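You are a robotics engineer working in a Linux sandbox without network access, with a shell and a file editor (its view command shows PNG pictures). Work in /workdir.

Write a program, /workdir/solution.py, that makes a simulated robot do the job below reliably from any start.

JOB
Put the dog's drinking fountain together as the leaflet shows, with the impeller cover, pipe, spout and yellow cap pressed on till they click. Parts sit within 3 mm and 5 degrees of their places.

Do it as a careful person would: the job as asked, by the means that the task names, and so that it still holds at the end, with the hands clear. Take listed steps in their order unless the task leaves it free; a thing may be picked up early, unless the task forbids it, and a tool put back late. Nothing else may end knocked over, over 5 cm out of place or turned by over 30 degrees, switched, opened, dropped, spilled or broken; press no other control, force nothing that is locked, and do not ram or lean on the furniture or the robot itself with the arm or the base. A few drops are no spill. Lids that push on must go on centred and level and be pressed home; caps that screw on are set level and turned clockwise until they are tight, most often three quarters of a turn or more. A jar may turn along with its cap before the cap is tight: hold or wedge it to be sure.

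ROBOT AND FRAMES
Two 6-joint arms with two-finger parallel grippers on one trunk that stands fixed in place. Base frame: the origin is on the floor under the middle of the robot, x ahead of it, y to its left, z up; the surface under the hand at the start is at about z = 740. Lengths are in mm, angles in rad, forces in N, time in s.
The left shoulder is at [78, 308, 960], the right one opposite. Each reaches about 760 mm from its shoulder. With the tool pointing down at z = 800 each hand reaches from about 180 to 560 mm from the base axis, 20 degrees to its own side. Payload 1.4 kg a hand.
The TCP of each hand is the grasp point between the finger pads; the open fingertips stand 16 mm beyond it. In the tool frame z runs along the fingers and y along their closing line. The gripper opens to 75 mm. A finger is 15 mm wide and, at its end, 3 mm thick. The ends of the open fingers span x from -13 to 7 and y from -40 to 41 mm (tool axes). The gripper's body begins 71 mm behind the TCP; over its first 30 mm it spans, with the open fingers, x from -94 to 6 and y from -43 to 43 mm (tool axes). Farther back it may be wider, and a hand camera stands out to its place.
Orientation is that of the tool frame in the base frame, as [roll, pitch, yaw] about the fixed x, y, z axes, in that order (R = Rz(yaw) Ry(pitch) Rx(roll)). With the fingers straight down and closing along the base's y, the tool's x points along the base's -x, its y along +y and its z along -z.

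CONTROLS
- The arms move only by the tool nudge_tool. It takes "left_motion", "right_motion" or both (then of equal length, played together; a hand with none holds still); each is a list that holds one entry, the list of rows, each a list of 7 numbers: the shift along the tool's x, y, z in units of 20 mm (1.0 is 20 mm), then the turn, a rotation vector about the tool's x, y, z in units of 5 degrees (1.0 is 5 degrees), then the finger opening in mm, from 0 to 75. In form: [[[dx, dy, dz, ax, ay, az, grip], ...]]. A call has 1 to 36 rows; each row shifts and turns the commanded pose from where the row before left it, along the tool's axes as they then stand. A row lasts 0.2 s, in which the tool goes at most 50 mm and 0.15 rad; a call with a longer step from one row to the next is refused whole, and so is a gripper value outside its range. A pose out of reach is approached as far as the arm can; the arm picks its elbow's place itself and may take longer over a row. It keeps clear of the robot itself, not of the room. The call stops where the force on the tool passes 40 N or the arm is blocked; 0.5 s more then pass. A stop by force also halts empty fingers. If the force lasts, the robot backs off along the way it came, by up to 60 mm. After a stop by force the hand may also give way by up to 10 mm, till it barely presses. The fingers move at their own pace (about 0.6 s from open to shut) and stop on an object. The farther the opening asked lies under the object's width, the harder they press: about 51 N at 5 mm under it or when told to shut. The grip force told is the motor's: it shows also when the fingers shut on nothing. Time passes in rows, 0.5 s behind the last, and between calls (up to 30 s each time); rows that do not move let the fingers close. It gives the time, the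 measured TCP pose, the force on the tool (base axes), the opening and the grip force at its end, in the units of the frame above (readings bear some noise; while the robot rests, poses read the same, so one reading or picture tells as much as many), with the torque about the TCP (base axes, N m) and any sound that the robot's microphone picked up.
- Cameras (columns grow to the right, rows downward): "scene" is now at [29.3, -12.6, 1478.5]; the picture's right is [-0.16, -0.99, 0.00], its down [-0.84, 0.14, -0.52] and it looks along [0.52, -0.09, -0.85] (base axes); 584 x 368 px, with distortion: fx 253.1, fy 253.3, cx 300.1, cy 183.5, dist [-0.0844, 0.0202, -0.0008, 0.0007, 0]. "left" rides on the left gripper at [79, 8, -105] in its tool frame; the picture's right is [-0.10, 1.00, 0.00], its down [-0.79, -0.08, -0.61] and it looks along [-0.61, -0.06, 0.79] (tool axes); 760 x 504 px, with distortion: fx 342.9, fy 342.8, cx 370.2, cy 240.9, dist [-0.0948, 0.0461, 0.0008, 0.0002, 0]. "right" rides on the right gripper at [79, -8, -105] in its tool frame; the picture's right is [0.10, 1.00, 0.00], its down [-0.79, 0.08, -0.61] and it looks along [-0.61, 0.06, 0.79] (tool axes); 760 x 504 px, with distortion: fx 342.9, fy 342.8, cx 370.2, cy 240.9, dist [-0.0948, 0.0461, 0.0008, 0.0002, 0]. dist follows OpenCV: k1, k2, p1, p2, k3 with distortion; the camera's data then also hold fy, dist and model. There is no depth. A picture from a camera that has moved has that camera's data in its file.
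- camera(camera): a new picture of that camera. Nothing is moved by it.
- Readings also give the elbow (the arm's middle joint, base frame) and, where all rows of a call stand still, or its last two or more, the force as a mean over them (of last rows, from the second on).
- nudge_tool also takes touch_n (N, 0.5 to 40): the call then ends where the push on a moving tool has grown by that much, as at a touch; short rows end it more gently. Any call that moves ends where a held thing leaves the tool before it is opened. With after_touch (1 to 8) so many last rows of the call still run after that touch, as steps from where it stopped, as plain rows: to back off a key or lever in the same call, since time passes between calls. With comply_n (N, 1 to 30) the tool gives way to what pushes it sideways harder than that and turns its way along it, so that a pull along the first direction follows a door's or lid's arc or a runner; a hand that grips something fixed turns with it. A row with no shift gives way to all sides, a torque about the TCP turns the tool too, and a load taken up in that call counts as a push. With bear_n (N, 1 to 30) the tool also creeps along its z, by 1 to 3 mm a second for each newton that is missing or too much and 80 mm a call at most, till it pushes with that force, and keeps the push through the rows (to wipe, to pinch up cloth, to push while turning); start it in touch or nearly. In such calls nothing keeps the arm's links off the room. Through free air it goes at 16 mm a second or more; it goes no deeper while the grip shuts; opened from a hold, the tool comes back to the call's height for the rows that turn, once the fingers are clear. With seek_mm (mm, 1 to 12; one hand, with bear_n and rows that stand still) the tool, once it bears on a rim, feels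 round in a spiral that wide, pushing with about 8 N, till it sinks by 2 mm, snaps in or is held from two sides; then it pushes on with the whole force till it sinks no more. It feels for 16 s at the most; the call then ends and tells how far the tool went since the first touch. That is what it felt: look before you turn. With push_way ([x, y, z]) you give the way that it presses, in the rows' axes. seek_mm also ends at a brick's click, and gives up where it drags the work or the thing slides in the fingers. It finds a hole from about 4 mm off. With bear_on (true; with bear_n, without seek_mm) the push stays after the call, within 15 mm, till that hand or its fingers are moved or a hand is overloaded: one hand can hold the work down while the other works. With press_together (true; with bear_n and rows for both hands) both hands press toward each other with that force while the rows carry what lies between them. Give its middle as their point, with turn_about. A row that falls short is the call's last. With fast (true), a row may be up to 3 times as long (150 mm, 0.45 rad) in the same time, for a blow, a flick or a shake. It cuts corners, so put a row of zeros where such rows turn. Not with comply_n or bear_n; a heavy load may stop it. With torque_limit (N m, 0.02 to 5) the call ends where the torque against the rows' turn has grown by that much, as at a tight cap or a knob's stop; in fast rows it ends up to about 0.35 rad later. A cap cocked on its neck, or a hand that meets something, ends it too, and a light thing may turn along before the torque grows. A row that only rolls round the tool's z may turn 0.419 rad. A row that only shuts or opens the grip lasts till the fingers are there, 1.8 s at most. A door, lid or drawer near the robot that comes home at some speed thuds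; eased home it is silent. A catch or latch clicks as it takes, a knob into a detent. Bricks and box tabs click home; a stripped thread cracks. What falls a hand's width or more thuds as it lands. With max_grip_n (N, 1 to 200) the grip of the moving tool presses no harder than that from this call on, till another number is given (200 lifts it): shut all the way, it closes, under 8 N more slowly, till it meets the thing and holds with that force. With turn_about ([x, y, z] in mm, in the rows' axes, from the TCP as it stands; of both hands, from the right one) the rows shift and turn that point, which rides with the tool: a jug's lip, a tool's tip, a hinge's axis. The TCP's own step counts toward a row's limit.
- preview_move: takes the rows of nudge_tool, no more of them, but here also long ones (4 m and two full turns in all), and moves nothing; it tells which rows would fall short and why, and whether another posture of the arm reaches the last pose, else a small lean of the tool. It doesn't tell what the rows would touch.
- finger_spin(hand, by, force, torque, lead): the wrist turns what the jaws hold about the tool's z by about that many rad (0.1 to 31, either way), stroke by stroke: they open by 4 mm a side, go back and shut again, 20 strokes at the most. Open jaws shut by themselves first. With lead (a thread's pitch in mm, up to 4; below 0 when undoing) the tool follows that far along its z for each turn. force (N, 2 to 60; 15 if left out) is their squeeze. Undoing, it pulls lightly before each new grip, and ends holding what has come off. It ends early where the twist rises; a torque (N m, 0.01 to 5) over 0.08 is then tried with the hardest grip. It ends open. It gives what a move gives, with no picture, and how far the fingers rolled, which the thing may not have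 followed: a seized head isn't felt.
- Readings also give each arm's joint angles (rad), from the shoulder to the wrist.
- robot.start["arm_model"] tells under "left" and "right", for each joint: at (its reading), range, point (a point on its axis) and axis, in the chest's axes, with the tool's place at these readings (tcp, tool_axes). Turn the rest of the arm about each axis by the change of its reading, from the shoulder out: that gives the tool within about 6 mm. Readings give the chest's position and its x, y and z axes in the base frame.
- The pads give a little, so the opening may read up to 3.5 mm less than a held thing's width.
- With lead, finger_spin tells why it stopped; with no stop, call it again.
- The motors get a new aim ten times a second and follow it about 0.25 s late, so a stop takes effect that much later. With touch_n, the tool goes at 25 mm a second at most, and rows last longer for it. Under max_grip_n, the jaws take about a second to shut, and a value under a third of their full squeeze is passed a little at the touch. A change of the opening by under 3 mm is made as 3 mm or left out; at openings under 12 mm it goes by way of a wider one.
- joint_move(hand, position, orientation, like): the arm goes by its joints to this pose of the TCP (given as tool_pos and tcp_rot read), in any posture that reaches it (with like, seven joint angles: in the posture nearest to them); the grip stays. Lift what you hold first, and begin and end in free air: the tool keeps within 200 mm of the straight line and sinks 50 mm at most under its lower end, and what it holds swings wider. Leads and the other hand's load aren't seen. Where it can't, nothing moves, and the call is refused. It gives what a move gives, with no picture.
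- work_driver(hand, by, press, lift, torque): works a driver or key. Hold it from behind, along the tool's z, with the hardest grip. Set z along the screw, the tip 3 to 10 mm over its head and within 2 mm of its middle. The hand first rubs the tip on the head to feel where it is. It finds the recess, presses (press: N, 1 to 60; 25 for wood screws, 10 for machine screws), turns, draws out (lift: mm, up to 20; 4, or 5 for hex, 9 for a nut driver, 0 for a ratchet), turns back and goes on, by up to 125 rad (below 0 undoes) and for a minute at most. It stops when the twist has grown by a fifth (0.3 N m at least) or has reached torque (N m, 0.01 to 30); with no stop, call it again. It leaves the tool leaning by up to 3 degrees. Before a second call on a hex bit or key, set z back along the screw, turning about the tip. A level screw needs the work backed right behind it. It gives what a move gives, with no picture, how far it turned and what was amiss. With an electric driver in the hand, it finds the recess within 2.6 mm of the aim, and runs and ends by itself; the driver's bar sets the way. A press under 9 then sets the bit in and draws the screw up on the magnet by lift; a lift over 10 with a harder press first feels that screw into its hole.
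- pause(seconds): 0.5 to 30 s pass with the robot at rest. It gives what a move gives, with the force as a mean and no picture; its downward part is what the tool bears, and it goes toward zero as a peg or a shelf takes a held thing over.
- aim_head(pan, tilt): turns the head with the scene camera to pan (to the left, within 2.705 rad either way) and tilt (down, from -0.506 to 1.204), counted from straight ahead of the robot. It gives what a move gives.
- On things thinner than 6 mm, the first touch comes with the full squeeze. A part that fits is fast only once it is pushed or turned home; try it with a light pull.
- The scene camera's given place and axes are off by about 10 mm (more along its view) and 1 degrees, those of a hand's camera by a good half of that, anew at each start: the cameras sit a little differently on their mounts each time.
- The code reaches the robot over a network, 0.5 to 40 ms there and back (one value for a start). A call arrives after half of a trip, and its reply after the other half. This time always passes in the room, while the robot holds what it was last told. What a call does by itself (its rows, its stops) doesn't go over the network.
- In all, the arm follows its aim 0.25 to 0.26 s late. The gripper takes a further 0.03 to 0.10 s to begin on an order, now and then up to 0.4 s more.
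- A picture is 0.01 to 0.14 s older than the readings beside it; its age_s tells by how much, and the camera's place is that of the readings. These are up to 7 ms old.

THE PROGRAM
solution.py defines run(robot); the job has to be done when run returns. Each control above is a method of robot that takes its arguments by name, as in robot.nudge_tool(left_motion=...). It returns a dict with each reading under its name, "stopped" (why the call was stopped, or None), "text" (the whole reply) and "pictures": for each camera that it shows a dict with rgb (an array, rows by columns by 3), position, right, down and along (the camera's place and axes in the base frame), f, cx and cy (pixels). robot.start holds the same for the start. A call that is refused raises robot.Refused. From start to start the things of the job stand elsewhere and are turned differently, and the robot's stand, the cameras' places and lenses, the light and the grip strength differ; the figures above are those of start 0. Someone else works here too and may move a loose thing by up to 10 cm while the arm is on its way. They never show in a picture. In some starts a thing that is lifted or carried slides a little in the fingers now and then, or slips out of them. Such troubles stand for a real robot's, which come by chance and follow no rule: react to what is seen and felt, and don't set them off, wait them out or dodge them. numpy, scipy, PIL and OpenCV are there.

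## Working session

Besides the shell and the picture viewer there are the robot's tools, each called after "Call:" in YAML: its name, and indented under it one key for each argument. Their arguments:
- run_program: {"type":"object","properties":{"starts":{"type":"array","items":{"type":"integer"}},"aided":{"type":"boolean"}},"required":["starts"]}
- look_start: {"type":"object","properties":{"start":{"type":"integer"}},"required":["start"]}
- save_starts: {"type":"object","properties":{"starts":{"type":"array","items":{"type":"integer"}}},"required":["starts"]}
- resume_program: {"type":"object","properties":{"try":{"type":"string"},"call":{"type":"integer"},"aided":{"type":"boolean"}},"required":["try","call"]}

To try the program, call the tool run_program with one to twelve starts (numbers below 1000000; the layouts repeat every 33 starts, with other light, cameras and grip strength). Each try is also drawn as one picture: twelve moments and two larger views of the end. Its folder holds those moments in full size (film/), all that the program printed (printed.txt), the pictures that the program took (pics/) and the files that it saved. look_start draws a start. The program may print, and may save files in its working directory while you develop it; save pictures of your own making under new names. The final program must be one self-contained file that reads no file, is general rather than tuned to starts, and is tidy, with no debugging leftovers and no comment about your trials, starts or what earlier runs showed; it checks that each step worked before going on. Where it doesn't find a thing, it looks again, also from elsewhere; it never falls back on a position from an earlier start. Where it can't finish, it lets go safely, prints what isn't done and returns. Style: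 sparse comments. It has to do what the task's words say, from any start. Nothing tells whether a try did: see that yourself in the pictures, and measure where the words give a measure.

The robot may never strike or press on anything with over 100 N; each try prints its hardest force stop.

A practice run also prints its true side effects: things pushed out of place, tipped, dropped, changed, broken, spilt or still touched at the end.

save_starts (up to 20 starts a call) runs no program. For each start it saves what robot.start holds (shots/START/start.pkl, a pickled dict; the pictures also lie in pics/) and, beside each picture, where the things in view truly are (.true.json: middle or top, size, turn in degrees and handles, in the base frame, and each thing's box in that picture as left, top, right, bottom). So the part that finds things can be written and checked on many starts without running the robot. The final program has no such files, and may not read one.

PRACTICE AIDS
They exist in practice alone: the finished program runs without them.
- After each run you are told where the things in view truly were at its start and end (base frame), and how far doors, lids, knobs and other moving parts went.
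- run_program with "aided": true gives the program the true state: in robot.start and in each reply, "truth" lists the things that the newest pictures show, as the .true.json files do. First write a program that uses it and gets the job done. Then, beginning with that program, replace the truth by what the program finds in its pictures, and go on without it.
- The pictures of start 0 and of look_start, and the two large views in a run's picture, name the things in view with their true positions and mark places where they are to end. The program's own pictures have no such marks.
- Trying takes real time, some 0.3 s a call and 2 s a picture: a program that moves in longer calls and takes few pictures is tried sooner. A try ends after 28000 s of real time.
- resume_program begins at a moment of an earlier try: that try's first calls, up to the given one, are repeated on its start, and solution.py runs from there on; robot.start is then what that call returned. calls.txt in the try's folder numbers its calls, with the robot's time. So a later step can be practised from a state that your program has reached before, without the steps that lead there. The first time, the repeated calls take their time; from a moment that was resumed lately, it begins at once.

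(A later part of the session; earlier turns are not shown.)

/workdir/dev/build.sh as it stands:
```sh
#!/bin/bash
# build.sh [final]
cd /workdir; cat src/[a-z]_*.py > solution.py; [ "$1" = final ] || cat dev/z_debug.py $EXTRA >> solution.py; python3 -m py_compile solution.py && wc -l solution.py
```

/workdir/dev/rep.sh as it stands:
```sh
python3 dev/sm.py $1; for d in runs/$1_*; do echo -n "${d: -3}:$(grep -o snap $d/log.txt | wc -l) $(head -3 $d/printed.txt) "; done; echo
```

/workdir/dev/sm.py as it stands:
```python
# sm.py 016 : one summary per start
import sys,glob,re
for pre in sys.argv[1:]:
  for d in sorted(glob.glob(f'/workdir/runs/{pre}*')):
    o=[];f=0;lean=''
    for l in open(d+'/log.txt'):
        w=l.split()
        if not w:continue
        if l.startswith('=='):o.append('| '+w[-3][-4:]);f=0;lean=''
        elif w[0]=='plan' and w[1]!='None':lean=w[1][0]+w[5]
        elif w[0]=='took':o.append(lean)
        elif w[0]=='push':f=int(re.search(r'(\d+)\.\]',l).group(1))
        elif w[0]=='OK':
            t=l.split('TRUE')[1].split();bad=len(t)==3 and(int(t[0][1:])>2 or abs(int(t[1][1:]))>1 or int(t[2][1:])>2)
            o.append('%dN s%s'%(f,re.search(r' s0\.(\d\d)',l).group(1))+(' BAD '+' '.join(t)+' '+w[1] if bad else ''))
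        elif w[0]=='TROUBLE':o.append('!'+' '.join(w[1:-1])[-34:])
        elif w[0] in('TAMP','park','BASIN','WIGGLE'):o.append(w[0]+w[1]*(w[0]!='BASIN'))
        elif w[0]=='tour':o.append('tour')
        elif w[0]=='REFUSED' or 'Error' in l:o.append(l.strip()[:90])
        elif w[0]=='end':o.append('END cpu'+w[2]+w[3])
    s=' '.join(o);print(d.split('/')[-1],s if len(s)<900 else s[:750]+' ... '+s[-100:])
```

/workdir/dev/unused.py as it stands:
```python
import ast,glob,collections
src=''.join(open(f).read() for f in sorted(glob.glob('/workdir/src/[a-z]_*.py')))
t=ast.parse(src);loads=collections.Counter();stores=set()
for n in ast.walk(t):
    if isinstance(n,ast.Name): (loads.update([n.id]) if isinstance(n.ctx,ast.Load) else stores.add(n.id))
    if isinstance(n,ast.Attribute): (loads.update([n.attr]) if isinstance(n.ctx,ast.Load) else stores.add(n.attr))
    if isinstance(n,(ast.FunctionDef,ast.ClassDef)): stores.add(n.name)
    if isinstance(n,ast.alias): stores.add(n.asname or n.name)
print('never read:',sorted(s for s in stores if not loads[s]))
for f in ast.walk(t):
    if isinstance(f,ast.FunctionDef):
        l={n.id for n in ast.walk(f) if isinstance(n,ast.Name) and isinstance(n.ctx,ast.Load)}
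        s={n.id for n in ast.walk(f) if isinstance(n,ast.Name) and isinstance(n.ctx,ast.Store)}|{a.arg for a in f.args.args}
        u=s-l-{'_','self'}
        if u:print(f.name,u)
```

Call:
run_program:
  starts: [1025,1026,1027,1028,1029,1030,1031,1032,1033,1034,1035,1036]

```text
start 1025: the program ran to its end; ended at 439 s after 415 calls; force stops 0; side effects: none; picture: runs/055_start1025/film.png
truly, at the start (base frame, mm): fountain basin middle [405.0, -82.0, 786.0], turned 24.0 degrees; pump motor middle [329.0, 115.0, 763.0], turned 140.0 degrees; pump impeller middle [460.0, 105.0, 763.0], turned 9.0 degrees; foam ring middle [337.0, -289.0, 759.0], turned 82.0 degrees; filter plate middle [539.0, 301.0, 761.0], turned -25.0 degrees; carbon filter middle [356.0, 301.0, 758.0], turned -5.0 degrees; carbon filter middle [373.0, 190.0, 758.0], turned -123.0 degrees; drinking dish middle [509.0, -502.0, 762.0], turned 31.0 degrees; impeller cover middle [549.0, 139.0, 764.0], turned 66.0 degrees; riser pipe middle [539.0, 90.0, 788.0], turned -90.0 degrees; dome spout middle [493.0, -303.0, 763.0], turned 114.0 degrees; spout cap middle [347.0, -405.0, 757.0], turned -114.0 degrees; drying board middle [439.0, 200.0, 744.0], turned -90.0 degrees; drying board middle [469.0, -408.0, 744.0], turned -92.0 degrees
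truly, at the end (base frame, mm): fountain basin middle [405.0, -82.0, 786.0], turned 24.0 degrees; filter plate middle [405.0, -82.0, 818.0], turned -73.0 degrees; carbon filter middle [420.0, -132.0, 819.0], turned -67.0 degrees; carbon filter middle [390.0, -32.0, 819.0], turned 163.0 degrees; drinking dish middle [405.0, -82.0, 839.0], turned 90.0 degrees; riser pipe middle [405.0, -82.0, 830.0], turned -111.0 degrees; dome spout middle [405.0, -82.0, 870.0], turned 147.0 degrees; spout cap middle [405.0, -82.0, 884.0], turned -48.0 degrees; drying board middle [469.0, -408.0, 744.0], turned -92.0 degrees; drying board middle [439.0, 200.0, 744.0], turned -90.0 degrees

start 1026: the program ran to its end; ended at 459 s after 442 calls; force stops 0; side effects: none; picture: runs/055_start1026/film.png
truly, at the start (base frame, mm): fountain basin middle [479.0, -80.0, 786.0], turned 102.0 degrees; pump motor middle [376.0, 112.0, 760.0], turned 144.0 degrees; pump impeller middle [489.0, 115.0, 763.0], turned -84.0 degrees; foam ring middle [366.0, -430.0, 761.0], turned -83.0 degrees; filter plate middle [571.0, 312.0, 761.0], turned 32.0 degrees; carbon filter middle [364.0, 338.0, 758.0], turned 142.0 degrees; carbon filter middle [390.0, 245.0, 758.0], turned -48.0 degrees; drinking dish middle [572.0, -474.0, 761.0], turned 46.0 degrees; impeller cover middle [532.0, 134.0, 764.0], turned -166.0 degrees; riser pipe middle [613.0, 129.0, 788.0], turned -84.0 degrees; dome spout middle [540.0, -276.0, 763.0], turned -26.0 degrees; spout cap middle [461.0, -303.0, 757.0], turned -122.0 degrees; drying board middle [474.0, -402.0, 744.0], turned -86.0 degrees; drying board middle [502.0, 227.0, 744.0], turned -84.0 degrees
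truly, at the end (base frame, mm): fountain basin middle [479.0, -80.0, 786.0], turned 102.0 degrees; filter plate middle [479.0, -81.0, 818.0], turned -9.0 degrees; carbon filter middle [428.0, -73.0, 819.0], turned 103.0 degrees; carbon filter middle [531.0, -89.0, 819.0], turned -70.0 degrees; drinking dish middle [479.0, -81.0, 839.0], turned 95.0 degrees; riser pipe middle [478.0, -81.0, 830.0], turned -115.0 degrees; dome spout middle [478.0, -81.0, 870.0], turned -29.0 degrees; spout cap middle [478.0, -81.0, 884.0], turned -99.0 degrees; drying board middle [474.0, -402.0, 744.0], turned -86.0 degrees; drying board middle [502.0, 227.0, 744.0], turned -84.0 degrees

start 1027: the program ran to its end; ended at 438 s after 424 calls; force stops 0; side effects: none; picture: runs/055_start1027/film.png
truly, at the start (base frame, mm): fountain basin middle [486.0, 33.0, 786.0], turned -176.0 degrees; pump motor middle [323.0, 217.0, 763.0], turned 109.0 degrees; pump impeller middle [404.0, 224.0, 763.0], turned 63.0 degrees; foam ring middle [339.0, -200.0, 761.0], turned 141.0 degrees; filter plate middle [528.0, 409.0, 761.0], turned -151.0 degrees; carbon filter middle [344.0, 440.0, 758.0], turned 79.0 degrees; carbon filter middle [312.0, 346.0, 755.0], turned -177.0 degrees; drinking dish middle [393.0, -405.0, 762.0], turned 172.0 degrees; impeller cover middle [499.0, 230.0, 764.0], turned -141.0 degrees; riser pipe middle [544.0, 202.0, 788.0], turned -92.0 degrees; dome spout middle [533.0, -229.0, 763.0], turned -96.0 degrees; spout cap middle [511.0, -136.0, 748.0], turned -77.0 degrees; drying board middle [428.0, -323.0, 744.0], turned -96.0 degrees; drying board middle [447.0, 315.0, 744.0], turned -92.0 degrees
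truly, at the end (base frame, mm): fountain basin middle [486.0, 33.0, 786.0], turned -176.0 degrees; drinking dish middle [487.0, 33.0, 839.0], turned -132.0 degrees; dome spout middle [487.0, 33.0, 870.0], turned -66.0 degrees; spout cap middle [487.0, 33.0, 884.0], turned -47.0 degrees; drying board middle [428.0, -323.0, 744.0], turned -96.0 degrees; drying board middle [447.0, 315.0, 744.0], turned -92.0 degrees

start 1028: the program ran to its end; ended at 479 s after 427 calls; force stops 0; side effects: none; picture: runs/055_start1028/film.png
truly, at the start (base frame, mm): fountain basin middle [502.0, -106.0, 786.0], turned -88.0 degrees; pump motor middle [338.0, 63.0, 760.0], turned 27.0 degrees; pump impeller middle [401.0, 123.0, 763.0], turned -98.0 degrees; foam ring middle [342.0, -250.0, 759.0], turned 74.0 degrees; filter plate middle [516.0, 294.0, 761.0], turned -151.0 degrees; carbon filter middle [343.0, 334.0, 758.0], turned 74.0 degrees; carbon filter middle [321.0, 151.0, 756.0], turned -139.0 degrees; drinking dish middle [524.0, -487.0, 760.0], turned -159.0 degrees; impeller cover middle [499.0, 100.0, 764.0], turned 73.0 degrees; riser pipe middle [551.0, 91.0, 788.0], turned -92.0 degrees; dome spout middle [522.0, -292.0, 763.0], turned -92.0 degrees; spout cap middle [313.0, -416.0, 757.0], turned -40.0 degrees; drying board middle [424.0, -395.0, 744.0], turned -92.0 degrees; drying board middle [456.0, 205.0, 744.0], turned -92.0 degrees
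truly, at the end (base frame, mm): fountain basin middle [501.0, -106.0, 786.0], turned -88.0 degrees; filter plate middle [501.0, -105.0, 818.0], turned 166.0 degrees; carbon filter middle [551.0, -117.0, 819.0], turned -31.0 degrees; drinking dish middle [501.0, -105.0, 839.0], turned -102.0 degrees; riser pipe middle [501.0, -105.0, 830.0], turned 93.0 degrees; dome spout middle [501.0, -105.0, 870.0], turned 95.0 degrees; spout cap middle [501.0, -105.0, 884.0], turned -94.0 degrees; drying board middle [424.0, -395.0, 744.0], turned -92.0 degrees; drying board middle [456.0, 205.0, 744.0], turned -92.0 degrees

start 1029: the program ran to its end; ended at 436 s after 422 calls; force stops 0; side effects: none; picture: runs/055_start1029/film.png
truly, at the start (base frame, mm): fountain basin middle [487.0, -74.0, 786.0], turned 173.0 degrees; pump motor middle [370.0, 84.0, 760.0], turned -151.0 degrees; pump impeller middle [501.0, 80.0, 763.0], turned 117.0 degrees; foam ring middle [417.0, -234.0, 760.0], turned 177.0 degrees; filter plate middle [543.0, 238.0, 761.0], turned -93.0 degrees; carbon filter middle [418.0, 319.0, 758.0], turned 173.0 degrees; carbon filter middle [403.0, 237.0, 758.0], turned 9.0 degrees; drinking dish middle [593.0, -455.0, 760.0], turned -72.0 degrees; impeller cover middle [554.0, 78.0, 764.0], turned 10.0 degrees; riser pipe middle [604.0, 84.0, 788.0], turned -93.0 degrees; dome spout middle [403.0, -372.0, 763.0], turned 34.0 degrees; drying board middle [504.0, -367.0, 744.0], turned -85.0 degrees; drying board middle [511.0, 200.0, 744.0], turned -93.0 degrees
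truly, at the end (base frame, mm): fountain basin middle [487.0, -74.0, 786.0], turned 173.0 degrees; filter plate middle [488.0, -74.0, 818.0], turned -116.0 degrees; carbon filter middle [511.0, -28.0, 819.0], turned 128.0 degrees; drinking dish middle [487.0, -75.0, 839.0], turned -22.0 degrees; riser pipe middle [488.0, -75.0, 830.0], turned -101.0 degrees; dome spout middle [488.0, -75.0, 870.0], turned 62.0 degrees; spout cap middle [488.0, -75.0, 884.0], turned 156.0 degrees; drying board middle [504.0, -367.0, 744.0], turned -85.0 degrees; drying board middle [511.0, 200.0, 744.0], turned -93.0 degrees

start 1030: the program ran to its end; ended at 494 s after 465 calls; force stops 0; side effects: none; picture: runs/055_start1030/film.png
truly, at the start (base frame, mm): fountain basin middle [440.0, -66.0, 786.0], turned -91.0 degrees; pump motor middle [319.0, 142.0, 763.0], turned 0.0 degrees; pump impeller middle [353.0, 90.0, 763.0], turned 76.0 degrees; foam ring middle [370.0, -229.0, 760.0], turned -151.0 degrees; filter plate middle [503.0, 255.0, 761.0], turned -170.0 degrees; carbon filter middle [299.0, 328.0, 757.0], turned -143.0 degrees; carbon filter middle [336.0, 244.0, 758.0], turned -96.0 degrees; drinking dish middle [506.0, -422.0, 761.0], turned 94.0 degrees; impeller cover middle [410.0, 76.0, 764.0], turned -91.0 degrees; riser pipe middle [475.0, 74.0, 788.0], turned -91.0 degrees; dome spout middle [521.0, -261.0, 761.0], turned -119.0 degrees; spout cap middle [280.0, -333.0, 757.0], turned 83.0 degrees; drying board middle [378.0, 186.0, 744.0], turned -91.0 degrees; drying board middle [389.0, -370.0, 744.0], turned -90.0 degrees; leaflet middle [679.0, -85.0, 873.0], turned -90.0 degrees
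truly, at the end (base frame, mm): fountain basin middle [440.0, -66.0, 786.0], turned -91.0 degrees; filter plate middle [440.0, -65.0, 818.0], turned 165.0 degrees; carbon filter middle [390.0, -51.0, 819.0], turned 123.0 degrees; carbon filter middle [491.0, -78.0, 819.0], turned -89.0 degrees; drinking dish middle [440.0, -66.0, 839.0], turned 141.0 degrees; riser pipe middle [440.0, -65.0, 830.0], turned -107.0 degrees; dome spout middle [440.0, -65.0, 870.0], turned -87.0 degrees; spout cap middle [440.0, -65.0, 884.0], turned 80.0 degrees; drying board middle [389.0, -370.0, 744.0], turned -90.0 degrees; drying board middle [378.0, 186.0, 744.0], turned -91.0 degrees

start 1031: the program ran to its end; ended at 511 s after 438 calls; force stops 0; side effects: none; picture: runs/055_start1031/film.png
truly, at the start (base frame, mm): fountain basin middle [438.0, -145.0, 786.0], turned -89.0 degrees; pump motor middle [309.0, 125.0, 760.0], turned -38.0 degrees; pump impeller middle [372.0, 98.0, 763.0], turned -65.0 degrees; foam ring middle [315.0, -399.0, 761.0], turned -129.0 degrees; filter plate middle [541.0, 286.0, 761.0], turned 156.0 degrees; carbon filter middle [481.0, 148.0, 758.0], turned 127.0 degrees; carbon filter middle [369.0, 236.0, 758.0], turned -102.0 degrees; drinking dish middle [512.0, -493.0, 762.0], turned -82.0 degrees; impeller cover middle [404.0, 141.0, 764.0], turned 5.0 degrees; riser pipe middle [542.0, 86.0, 788.0], turned -102.0 degrees; dome spout middle [533.0, -321.0, 763.0], turned -90.0 degrees; spout cap middle [275.0, -300.0, 748.0], turned -105.0 degrees; drying board middle [439.0, -427.0, 744.0], turned -90.0 degrees; drying board middle [467.0, 215.0, 744.0], turned -102.0 degrees; leaflet middle [729.0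, -135.0, 873.0], turned -90.0 degrees
truly, at the end (base frame, mm): fountain basin middle [437.0, -147.0, 786.0], turned -89.0 degrees; filter plate middle [437.0, -146.0, 818.0], turned 106.0 degrees; carbon filter middle [423.0, -96.0, 819.0], turned 98.0 degrees; drinking dish middle [438.0, -147.0, 839.0], turned -38.0 degrees; riser pipe middle [438.0, -147.0, 830.0], turned -122.0 degrees; dome spout middle [438.0, -147.0, 870.0], turned -57.0 degrees; spout cap middle [438.0, -147.0, 884.0], turned -49.0 degrees; drying board middle [439.0, -427.0, 744.0], turned -90.0 degrees; drying board middle [467.0, 215.0, 744.0], turned -102.0 degrees

start 1032: the program ran to its end; ended at 500 s after 468 calls; force stops 0; side effects: none; picture: runs/055_start1032/film.png
truly, at the start (base frame, mm): fountain basin middle [404.0, -129.0, 786.0], turned 169.0 degrees; pump motor middle [321.0, 32.0, 759.0], turned 23.0 degrees; pump impeller middle [324.0, 371.0, 750.0], turned -49.0 degrees; foam ring middle [364.0, -479.0, 761.0], turned -128.0 degrees; filter plate middle [472.0, 292.0, 761.0], turned -2.0 degrees; carbon filter middle [330.0, 217.0, 758.0], turned -12.0 degrees; carbon filter middle [344.0, 155.0, 758.0], turned -83.0 degrees; drinking dish middle [551.0, -552.0, 760.0], turned 133.0 degrees; impeller cover middle [491.0, 62.0, 764.0], turned -83.0 degrees; riser pipe middle [555.0, 70.0, 788.0], turned -83.0 degrees; dome spout middle [406.0, -353.0, 763.0], turned -129.0 degrees; spout cap middle [487.0, -378.0, 757.0], turned 60.0 degrees; drying board middle [443.0, 167.0, 744.0], turned -83.0 degrees; drying board middle [450.0, -465.0, 744.0], turned -93.0 degrees
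truly, at the end (base frame, mm): fountain basin middle [404.0, -129.0, 786.0], turned 169.0 degrees; filter plate middle [405.0, -129.0, 818.0], turned -51.0 degrees; carbon filter middle [373.0, -88.0, 819.0], turned -47.0 degrees; carbon filter middle [437.0, -169.0, 819.0], turned -94.0 degrees; drinking dish middle [404.0, -129.0, 839.0], turned -168.0 degrees; riser pipe middle [405.0, -129.0, 830.0], turned -96.0 degrees; dome spout middle [405.0, -129.0, 870.0], turned -102.0 degrees; spout cap middle [405.0, -129.0, 884.0], turned 93.0 degrees; drying board middle [450.0, -465.0, 744.0], turned -93.0 degrees; drying board middle [443.0, 167.0, 744.0], turned -83.0 degrees

start 1033: the program ran to its end; ended at 495 s after 505 calls; force stops 0; side effects: none; picture: runs/055_start1033/film.png
truly, at the start (base frame, mm): fountain basin middle [498.0, -131.0, 786.0], turned -102.0 degrees; pump motor middle [346.0, 52.0, 763.0], turned 130.0 degrees; pump impeller middle [411.0, 61.0, 763.0], turned -86.0 degrees; foam ring middle [360.0, -357.0, 760.0], turned 105.0 degrees; filter plate middle [525.0, 221.0, 761.0], turned -86.0 degrees; carbon filter middle [366.0, 267.0, 758.0], turned -172.0 degrees; carbon filter middle [379.0, 168.0, 758.0], turned 170.0 degrees; drinking dish middle [454.0, -561.0, 762.0], turned 160.0 degrees; impeller cover middle [471.0, 65.0, 764.0], turned -86.0 degrees; riser pipe middle [536.0, 69.0, 788.0], turned -86.0 degrees; dome spout middle [444.0, -380.0, 763.0], turned -97.0 degrees; spout cap middle [507.0, -383.0, 757.0], turned -169.0 degrees; drying board middle [429.0, 173.0, 744.0], turned -86.0 degrees; drying board middle [480.0, -477.0, 744.0], turned -87.0 degrees; leaflet middle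 [738.0, -147.0, 873.0], turned -91.0 degrees
truly, at the end (base frame, mm): fountain basin middle [498.0, -132.0, 786.0], turned -102.0 degrees; filter plate middle [500.0, -131.0, 818.0], turned -115.0 degrees; carbon filter middle [522.0, -84.0, 819.0], turned 158.0 degrees; drinking dish middle [499.0, -132.0, 839.0], turned -154.0 degrees; riser pipe middle [500.0, -132.0, 830.0], turned -107.0 degrees; dome spout middle [500.0, -132.0, 870.0], turned -64.0 degrees; spout cap middle [500.0, -132.0, 884.0], turned -139.0 degrees; drying board middle [480.0, -477.0, 744.0], turned -87.0 degrees; drying board middle [429.0, 173.0, 744.0], turned -86.0 degrees

start 1034: the program ran to its end; ended at 460 s after 458 calls; force stops 0; side effects: none; picture: runs/055_start1034/film.png
truly, at the start (base frame, mm): fountain basin middle [464.0, -136.0, 786.0], turned -90.0 degrees; pump motor middle [292.0, 65.0, 763.0], turned -118.0 degrees; pump impeller middle [312.0, 168.0, 763.0], turned -158.0 degrees; foam ring middle [259.0, -384.0, 759.0], turned -33.0 degrees; filter plate middle [441.0, 255.0, 761.0], turned 102.0 degrees; carbon filter middle [360.0, 101.0, 758.0], turned 83.0 degrees; carbon filter middle [285.0, 265.0, 758.0], turned -75.0 degrees; drinking dish middle [419.0, -459.0, 762.0], turned -90.0 degrees; impeller cover middle [450.0, 59.0, 764.0], turned 1.0 degrees; riser pipe middle [490.0, 60.0, 788.0], turned -84.0 degrees; dome spout middle [514.0, -308.0, 763.0], turned 158.0 degrees; spout cap middle [360.0, -306.0, 757.0], turned -180.0 degrees; drying board middle [379.0, 158.0, 744.0], turned -84.0 degrees; drying board middle [393.0, -423.0, 744.0], turned -90.0 degrees; leaflet middle [685.0, -163.0, 873.0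], turned -91.0 degrees
truly, at the end (base frame, mm): fountain basin middle [464.0, -136.0, 786.0], turned -90.0 degrees; filter plate middle [464.0, -136.0, 818.0], turned 50.0 degrees; drinking dish middle [464.0, -136.0, 839.0], turned -66.0 degrees; riser pipe middle [464.0, -136.0, 830.0], turned -93.0 degrees; dome spout middle [464.0, -136.0, 870.0], turned 166.0 degrees; spout cap middle [464.0, -136.0, 884.0], turned -81.0 degrees; drying board middle [393.0, -423.0, 744.0], turned -90.0 degrees; drying board middle [379.0, 158.0, 744.0], turned -84.0 degrees

start 1035: the program ran to its end; ended at 396 s after 383 calls; force stops 0; side effects: none; picture: runs/055_start1035/film.png
truly, at the start (base frame, mm): fountain basin middle [468.0, -39.0, 786.0], turned -87.0 degrees; pump motor middle [375.0, 147.0, 763.0], turned -90.0 degrees; pump impeller middle [329.0, 200.0, 763.0], turned -178.0 degrees; foam ring middle [402.0, -208.0, 761.0], turned -89.0 degrees; filter plate middle [512.0, 291.0, 761.0], turned 10.0 degrees; carbon filter middle [317.0, 375.0, 758.0], turned 161.0 degrees; carbon filter middle [309.0, 306.0, 758.0], turned 103.0 degrees; drinking dish middle [491.0, -407.0, 762.0], turned 170.0 degrees; impeller cover middle [484.0, 115.0, 760.0], turned -172.0 degrees; riser pipe middle [537.0, 156.0, 788.0], turned -88.0 degrees; dome spout middle [539.0, -220.0, 763.0], turned -85.0 degrees; spout cap middle [484.0, -231.0, 757.0], turned -166.0 degrees; drying board middle [434.0, 263.0, 744.0], turned -88.0 degrees; drying board middle [454.0, -333.0, 744.0], turned -85.0 degrees
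truly, at the end (base frame, mm): fountain basin middle [468.0, -39.0, 786.0], turned -87.0 degrees; filter plate middle [468.0, -38.0, 818.0], turned -35.0 degrees; carbon filter middle [425.0, -9.0, 819.0], turned 96.0 degrees; carbon filter middle [511.0, -68.0, 819.0], turned 9.0 degrees; drinking dish middle [469.0, -39.0, 839.0], turned -153.0 degrees; riser pipe middle [468.0, -39.0, 830.0], turned -105.0 degrees; dome spout middle [468.0, -39.0, 870.0], turned -83.0 degrees; spout cap middle [468.0, -39.0, 884.0], turned -148.0 degrees; drying board middle [454.0, -333.0, 744.0], turned -85.0 degrees; drying board middle [434.0, 263.0, 744.0], turned -88.0 degrees

start 1036: the program ran to its end; ended at 445 s after 424 calls; force stops 0; side effects: none; picture: runs/055_start1036/film.png
truly, at the start (base frame, mm): fountain basin middle [491.0, -123.0, 786.0], turned -77.0 degrees; pump motor middle [383.0, 41.0, 763.0], turned 162.0 degrees; pump impeller middle [368.0, 101.0, 763.0], turned 124.0 degrees; foam ring middle [386.0, -322.0, 761.0], turned -104.0 degrees; filter plate middle [570.0, 235.0, 761.0], turned 169.0 degrees; carbon filter middle [364.0, 293.0, 756.0], turned 92.0 degrees; carbon filter middle [362.0, 170.0, 758.0], turned -29.0 degrees; drinking dish middle [435.0, -552.0, 762.0], turned 86.0 degrees; impeller cover middle [493.0, 36.0, 764.0], turned -92.0 degrees; riser pipe middle [557.0, 33.0, 788.0], turned -92.0 degrees; dome spout middle [567.0, -360.0, 763.0], turned -104.0 degrees; spout cap middle [448.0, -312.0, 757.0], turned 167.0 degrees; drying board middle [462.0, 147.0, 744.0], turned -92.0 degrees; drying board middle [450.0, -440.0, 744.0], turned -104.0 degrees
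truly, at the end (base frame, mm): fountain basin middle [491.0, -123.0, 786.0], turned -77.0 degrees; filter plate middle [491.0, -124.0, 818.0], turned 124.0 degrees; carbon filter middle [462.0, -81.0, 819.0], turned -7.0 degrees; carbon filter middle [520.0, -167.0, 819.0], turned -39.0 degrees; drinking dish middle [491.0, -124.0, 839.0], turned 134.0 degrees; riser pipe middle [490.0, -124.0, 830.0], turned -122.0 degrees; dome spout middle [490.0, -124.0, 870.0], turned -69.0 degrees; spout cap middle [490.0, -124.0, 884.0], turned -169.0 degrees; drying board middle [450.0, -440.0, 744.0], turned -104.0 degrees; drying board middle [462.0, 147.0, 744.0], turned -92.0 degrees
```

```bash
cd /workdir; bash dev/rep.sh 055 | tail -1; grep -c RESPIN runs/055_*/log.txt | tr '\n' ' ' | sed 's/runs.055_start//g;s/.log.txt//g'; echo; grep -h "TROUBLE" runs/055_*/log.txt | sed 's/#.*//;s/row [0-9]*//' | cut -c1-90 | sort | uniq -c; grep -c " tour" runs/055_*/log.txt | tr '\n' ' '| sed 's/runs.055_start//g;s/.log.txt//g'; echo; grep -H "BASIN" runs/05[1-5]_*/log.txt | cut -c1-110 | head -20
```

```text
025:4  026:4  027:4  028:4  029:4  030:4  031:4  032:4  033:4  034:4  035:4  036:4  
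1025:0 1026:0 1027:2 1028:0 1029:0 1030:0 1031:0 1032:0 1033:0 1034:0 1035:0 1036:0 
      5  TROUBLE it is out of reach 
      1  TROUBLE stopped in  (left hand): the held thing left the tool; the commanded pose is now 
      1  TROUBLE the arm was held up 
1025:1 1026:1 1027:1 1028:1 1029:1 1030:1 1031:1 1032:1 1033:1 1034:1 1035:1 1036:1 
runs/051_start332/log.txt: BASIN basin [ 483.8 -143.7  786.1] t0.0 s0.65
runs/054_start1014/log.txt: BASIN basin [408.2 -93.1 786.1] t0.3 s0.68 MISS1
runs/054_start1014/log.txt: BASIN basin [408.2 -93.1 786.1] t0.3 s0.68 MISS1
```

```bash
cd /workdir && grep -B4 -A3 RESPIN runs/055_start1027/log.txt | sed 's/  */ /g;s/ | .*//' | cut -c1-130; grep -H -B3 -A2 "TROUBLE it is out of reach\|held up" runs/055_*/log.txt | sed 's/runs.055_start//;s/.log.txt//;s/  */ /g;s/ | .*//' | cut -c1-130 | head -50
```

```text
 #180 {'stopped': 'stopped in row 4 (left hand): the held thing left the tool; the commanded pose is now the measured one'}
 TROUBLE stopped in row 4 (left hand): the held thing left the tool; the commanded pose is now the measured one #180 t208
 look #187 t216 w42.3 plate [528.5 412.5 761.1] t0.2 s0.50
 settle plate [528.5 412.5 761.1] t0.2 s0.50
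 RESPIN #187 t216
 plan left cost 0.6 lean 14 seat
 look #189 t219 w42.3 plate [528.5 412.7 761.2] t0.2 s0.59
 settle plate [528.5 412.7 761.2] t0.2 s0.59
 RESPIN #189 t219
 plan left cost 0.6 lean 14 seat
 look #191 t222 w42.3 plate [528.4 412.8 761.3] t0.2 s0.75
 look #193 t223 w42.3 plate [528.5 412.6 761.1] t0.2 s0.70
1030-== dish #344 t371
1030- plan right cost 0.2 lean 0 seat
1030- STOPS #350 t383 [ 0.4 -0.4 0.5 9.4 0.5 -0.2] [-153.6 141.2]
1030: TROUBLE the arm was held up #351 t383
1030- look #356 t390 w47.4 dish [ 504.6 -423.7 761.6] t5.4 s0.73
1030- settle dish [ 504.6 -423.7 761.6] t5.4 s0.73
--
1033- push [-0. -0. -7.] #329 t332 F[-0.8 0.6 9.4] w29.6 off[-0.2 -0.3 11.5] tilt0.6
1033- relax #330 t333 F[-3.4 2.8 -0.4] w29.6 off[ 0.9 -0.9 13.7] tilt0.8
1033- look #331 t333 w29.6 plate [ 497.7 -131.8 833.9] t5.8 s0.69 seat[ 1.5 -1.1 15.9]
1033: TROUBLE it is out of reach #331 t333
1033: TROUBLE it is out of reach #332 t334
1033- look #333 t334 w29.6 plate [ 497.4 -131.6 834. ] t5.9 s0.69 seat[ 1.2 -0.9 16. ]
1033: TROUBLE it is out of reach #333 t334
1033- release #333 t334
1033- look #336 t336 w38.4 plate [ 497.7 -131.2 818.8] t0.1 s0.76 seat[0.5 0.3 0.7]
--
1034- plan right cost 1.4 lean 0 seat
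1034- look #125 t148 w67.8 ring [ 258.3 -385.1 759.6] t15.3 s0.77
1034- #126 {'right hand out of reach, approached as far as the arm can': "row 4 (row 4: the arm would meet the robot's body; short
1034: TROUBLE it is out of reach #126 t150
1034- look #133 t160 w67.8 ring [ 258.1 -385.1 759.7] t15.2 s0.84
1034- settle ring [ 258.1 -385.1 759.7] t15.2 s0.84
--
1034- plan right cost 1.8 lean 0 seat
1034- look #138 t167 w67.8 ring [ 258.1 -385.2 759.7] t15.2 s0.77
1034- #139 {'right hand out of reach, approached as far as the arm can': "row 4 (row 4: the arm would meet the robot's body; short
1034: TROUBLE it is out of reach #139 t168
1034- look #146 t177 w67.8 ring [ 258.1 -385.1 759.7] t15.2 s0.83
1034- settle ring [ 258.1 -385.1 759.7] t15.2 s0.83
```

```bash
cd /workdir && bash dev/build.sh final && wc -l solution.py && awk 'length>120' solution.py | wc -l && grep -n "print(\|open(\|truth\|pickle\|import " solution.py && OMP_NUM_THREADS=1 python dev/unused.py; diff -rq src dev/src_p24; python -m pyflakes solution.py 2>&1 | head
```

```text
2038 solution.py
2038 solution.py
0
2:from collections import Counter
3:from contextlib import suppress
4:from functools import lru_cache
5:from itertools import islice
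7:import cv2
8:import numpy as np
9:from scipy import ndimage
10:from scipy.linalg import block_diag
11:from scipy.spatial.transform import Rotation
2004:            print(f'The {part.shape.name} looks home and was pressed hard, but its click was not made out.')
2029:            print(f'Stopped ({trouble}). Not put on:', ', '.join(part.shape.name for part in left))
2034:                print(f'The {part.shape.name} was put on, but is no longer seen in its place.')
never read: ['_', '__init__', '__lt__']
features {'step', 'eye'}
features {'step', 'eye'}
python3.13: No module named pyflakes
```

```bash
cd /workdir && grep -n "#" solution.py | head -80; ls runs | tail -5
```

```text
19:# ---------------------------------------------------------------- frames
157:# ---------------------------------------------------------------- shapes
159:# Mean and spread of log(red / green), log(blue / green) and log(brightness), against the table.
433:# ---------------------------------------------------------------- vision
614:# ---------------------------------------------------------------- arms
690:        if swing[2] > .4:  # after a wide swing of the elbow the hand takes a moment to settle
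751:# ---------------------------------------------------------------- where things are
1277:# ---------------------------------------------------------------- planning
1478:        if shape.height < 2 * shape.grip[0] and not shape.soft:  # a short part can also be taken by its ends
1533:# ---------------------------------------------------------------- the job
1700:            if part.missed and not self.scene.in_basin(part):  # in there, the hand's own shadow can hide it
1717:            self.wiggle(shift(0, 0, 3) @ self.tool.T, 6)  # wedged in its seat, it would drag its host along
1863:                self.arm.fingers(0, 5)  # lightly held, it can swing in line with the pipe
1899:        # One camera is least sure of distance, so further tries feel for the seat nearer and farther.
1904:            # Drawn far back up, a part that has caught on the pipe would lift the pump out of its seat.
055_start1032
055_start1033
055_start1034
055_start1035
055_start1036
```

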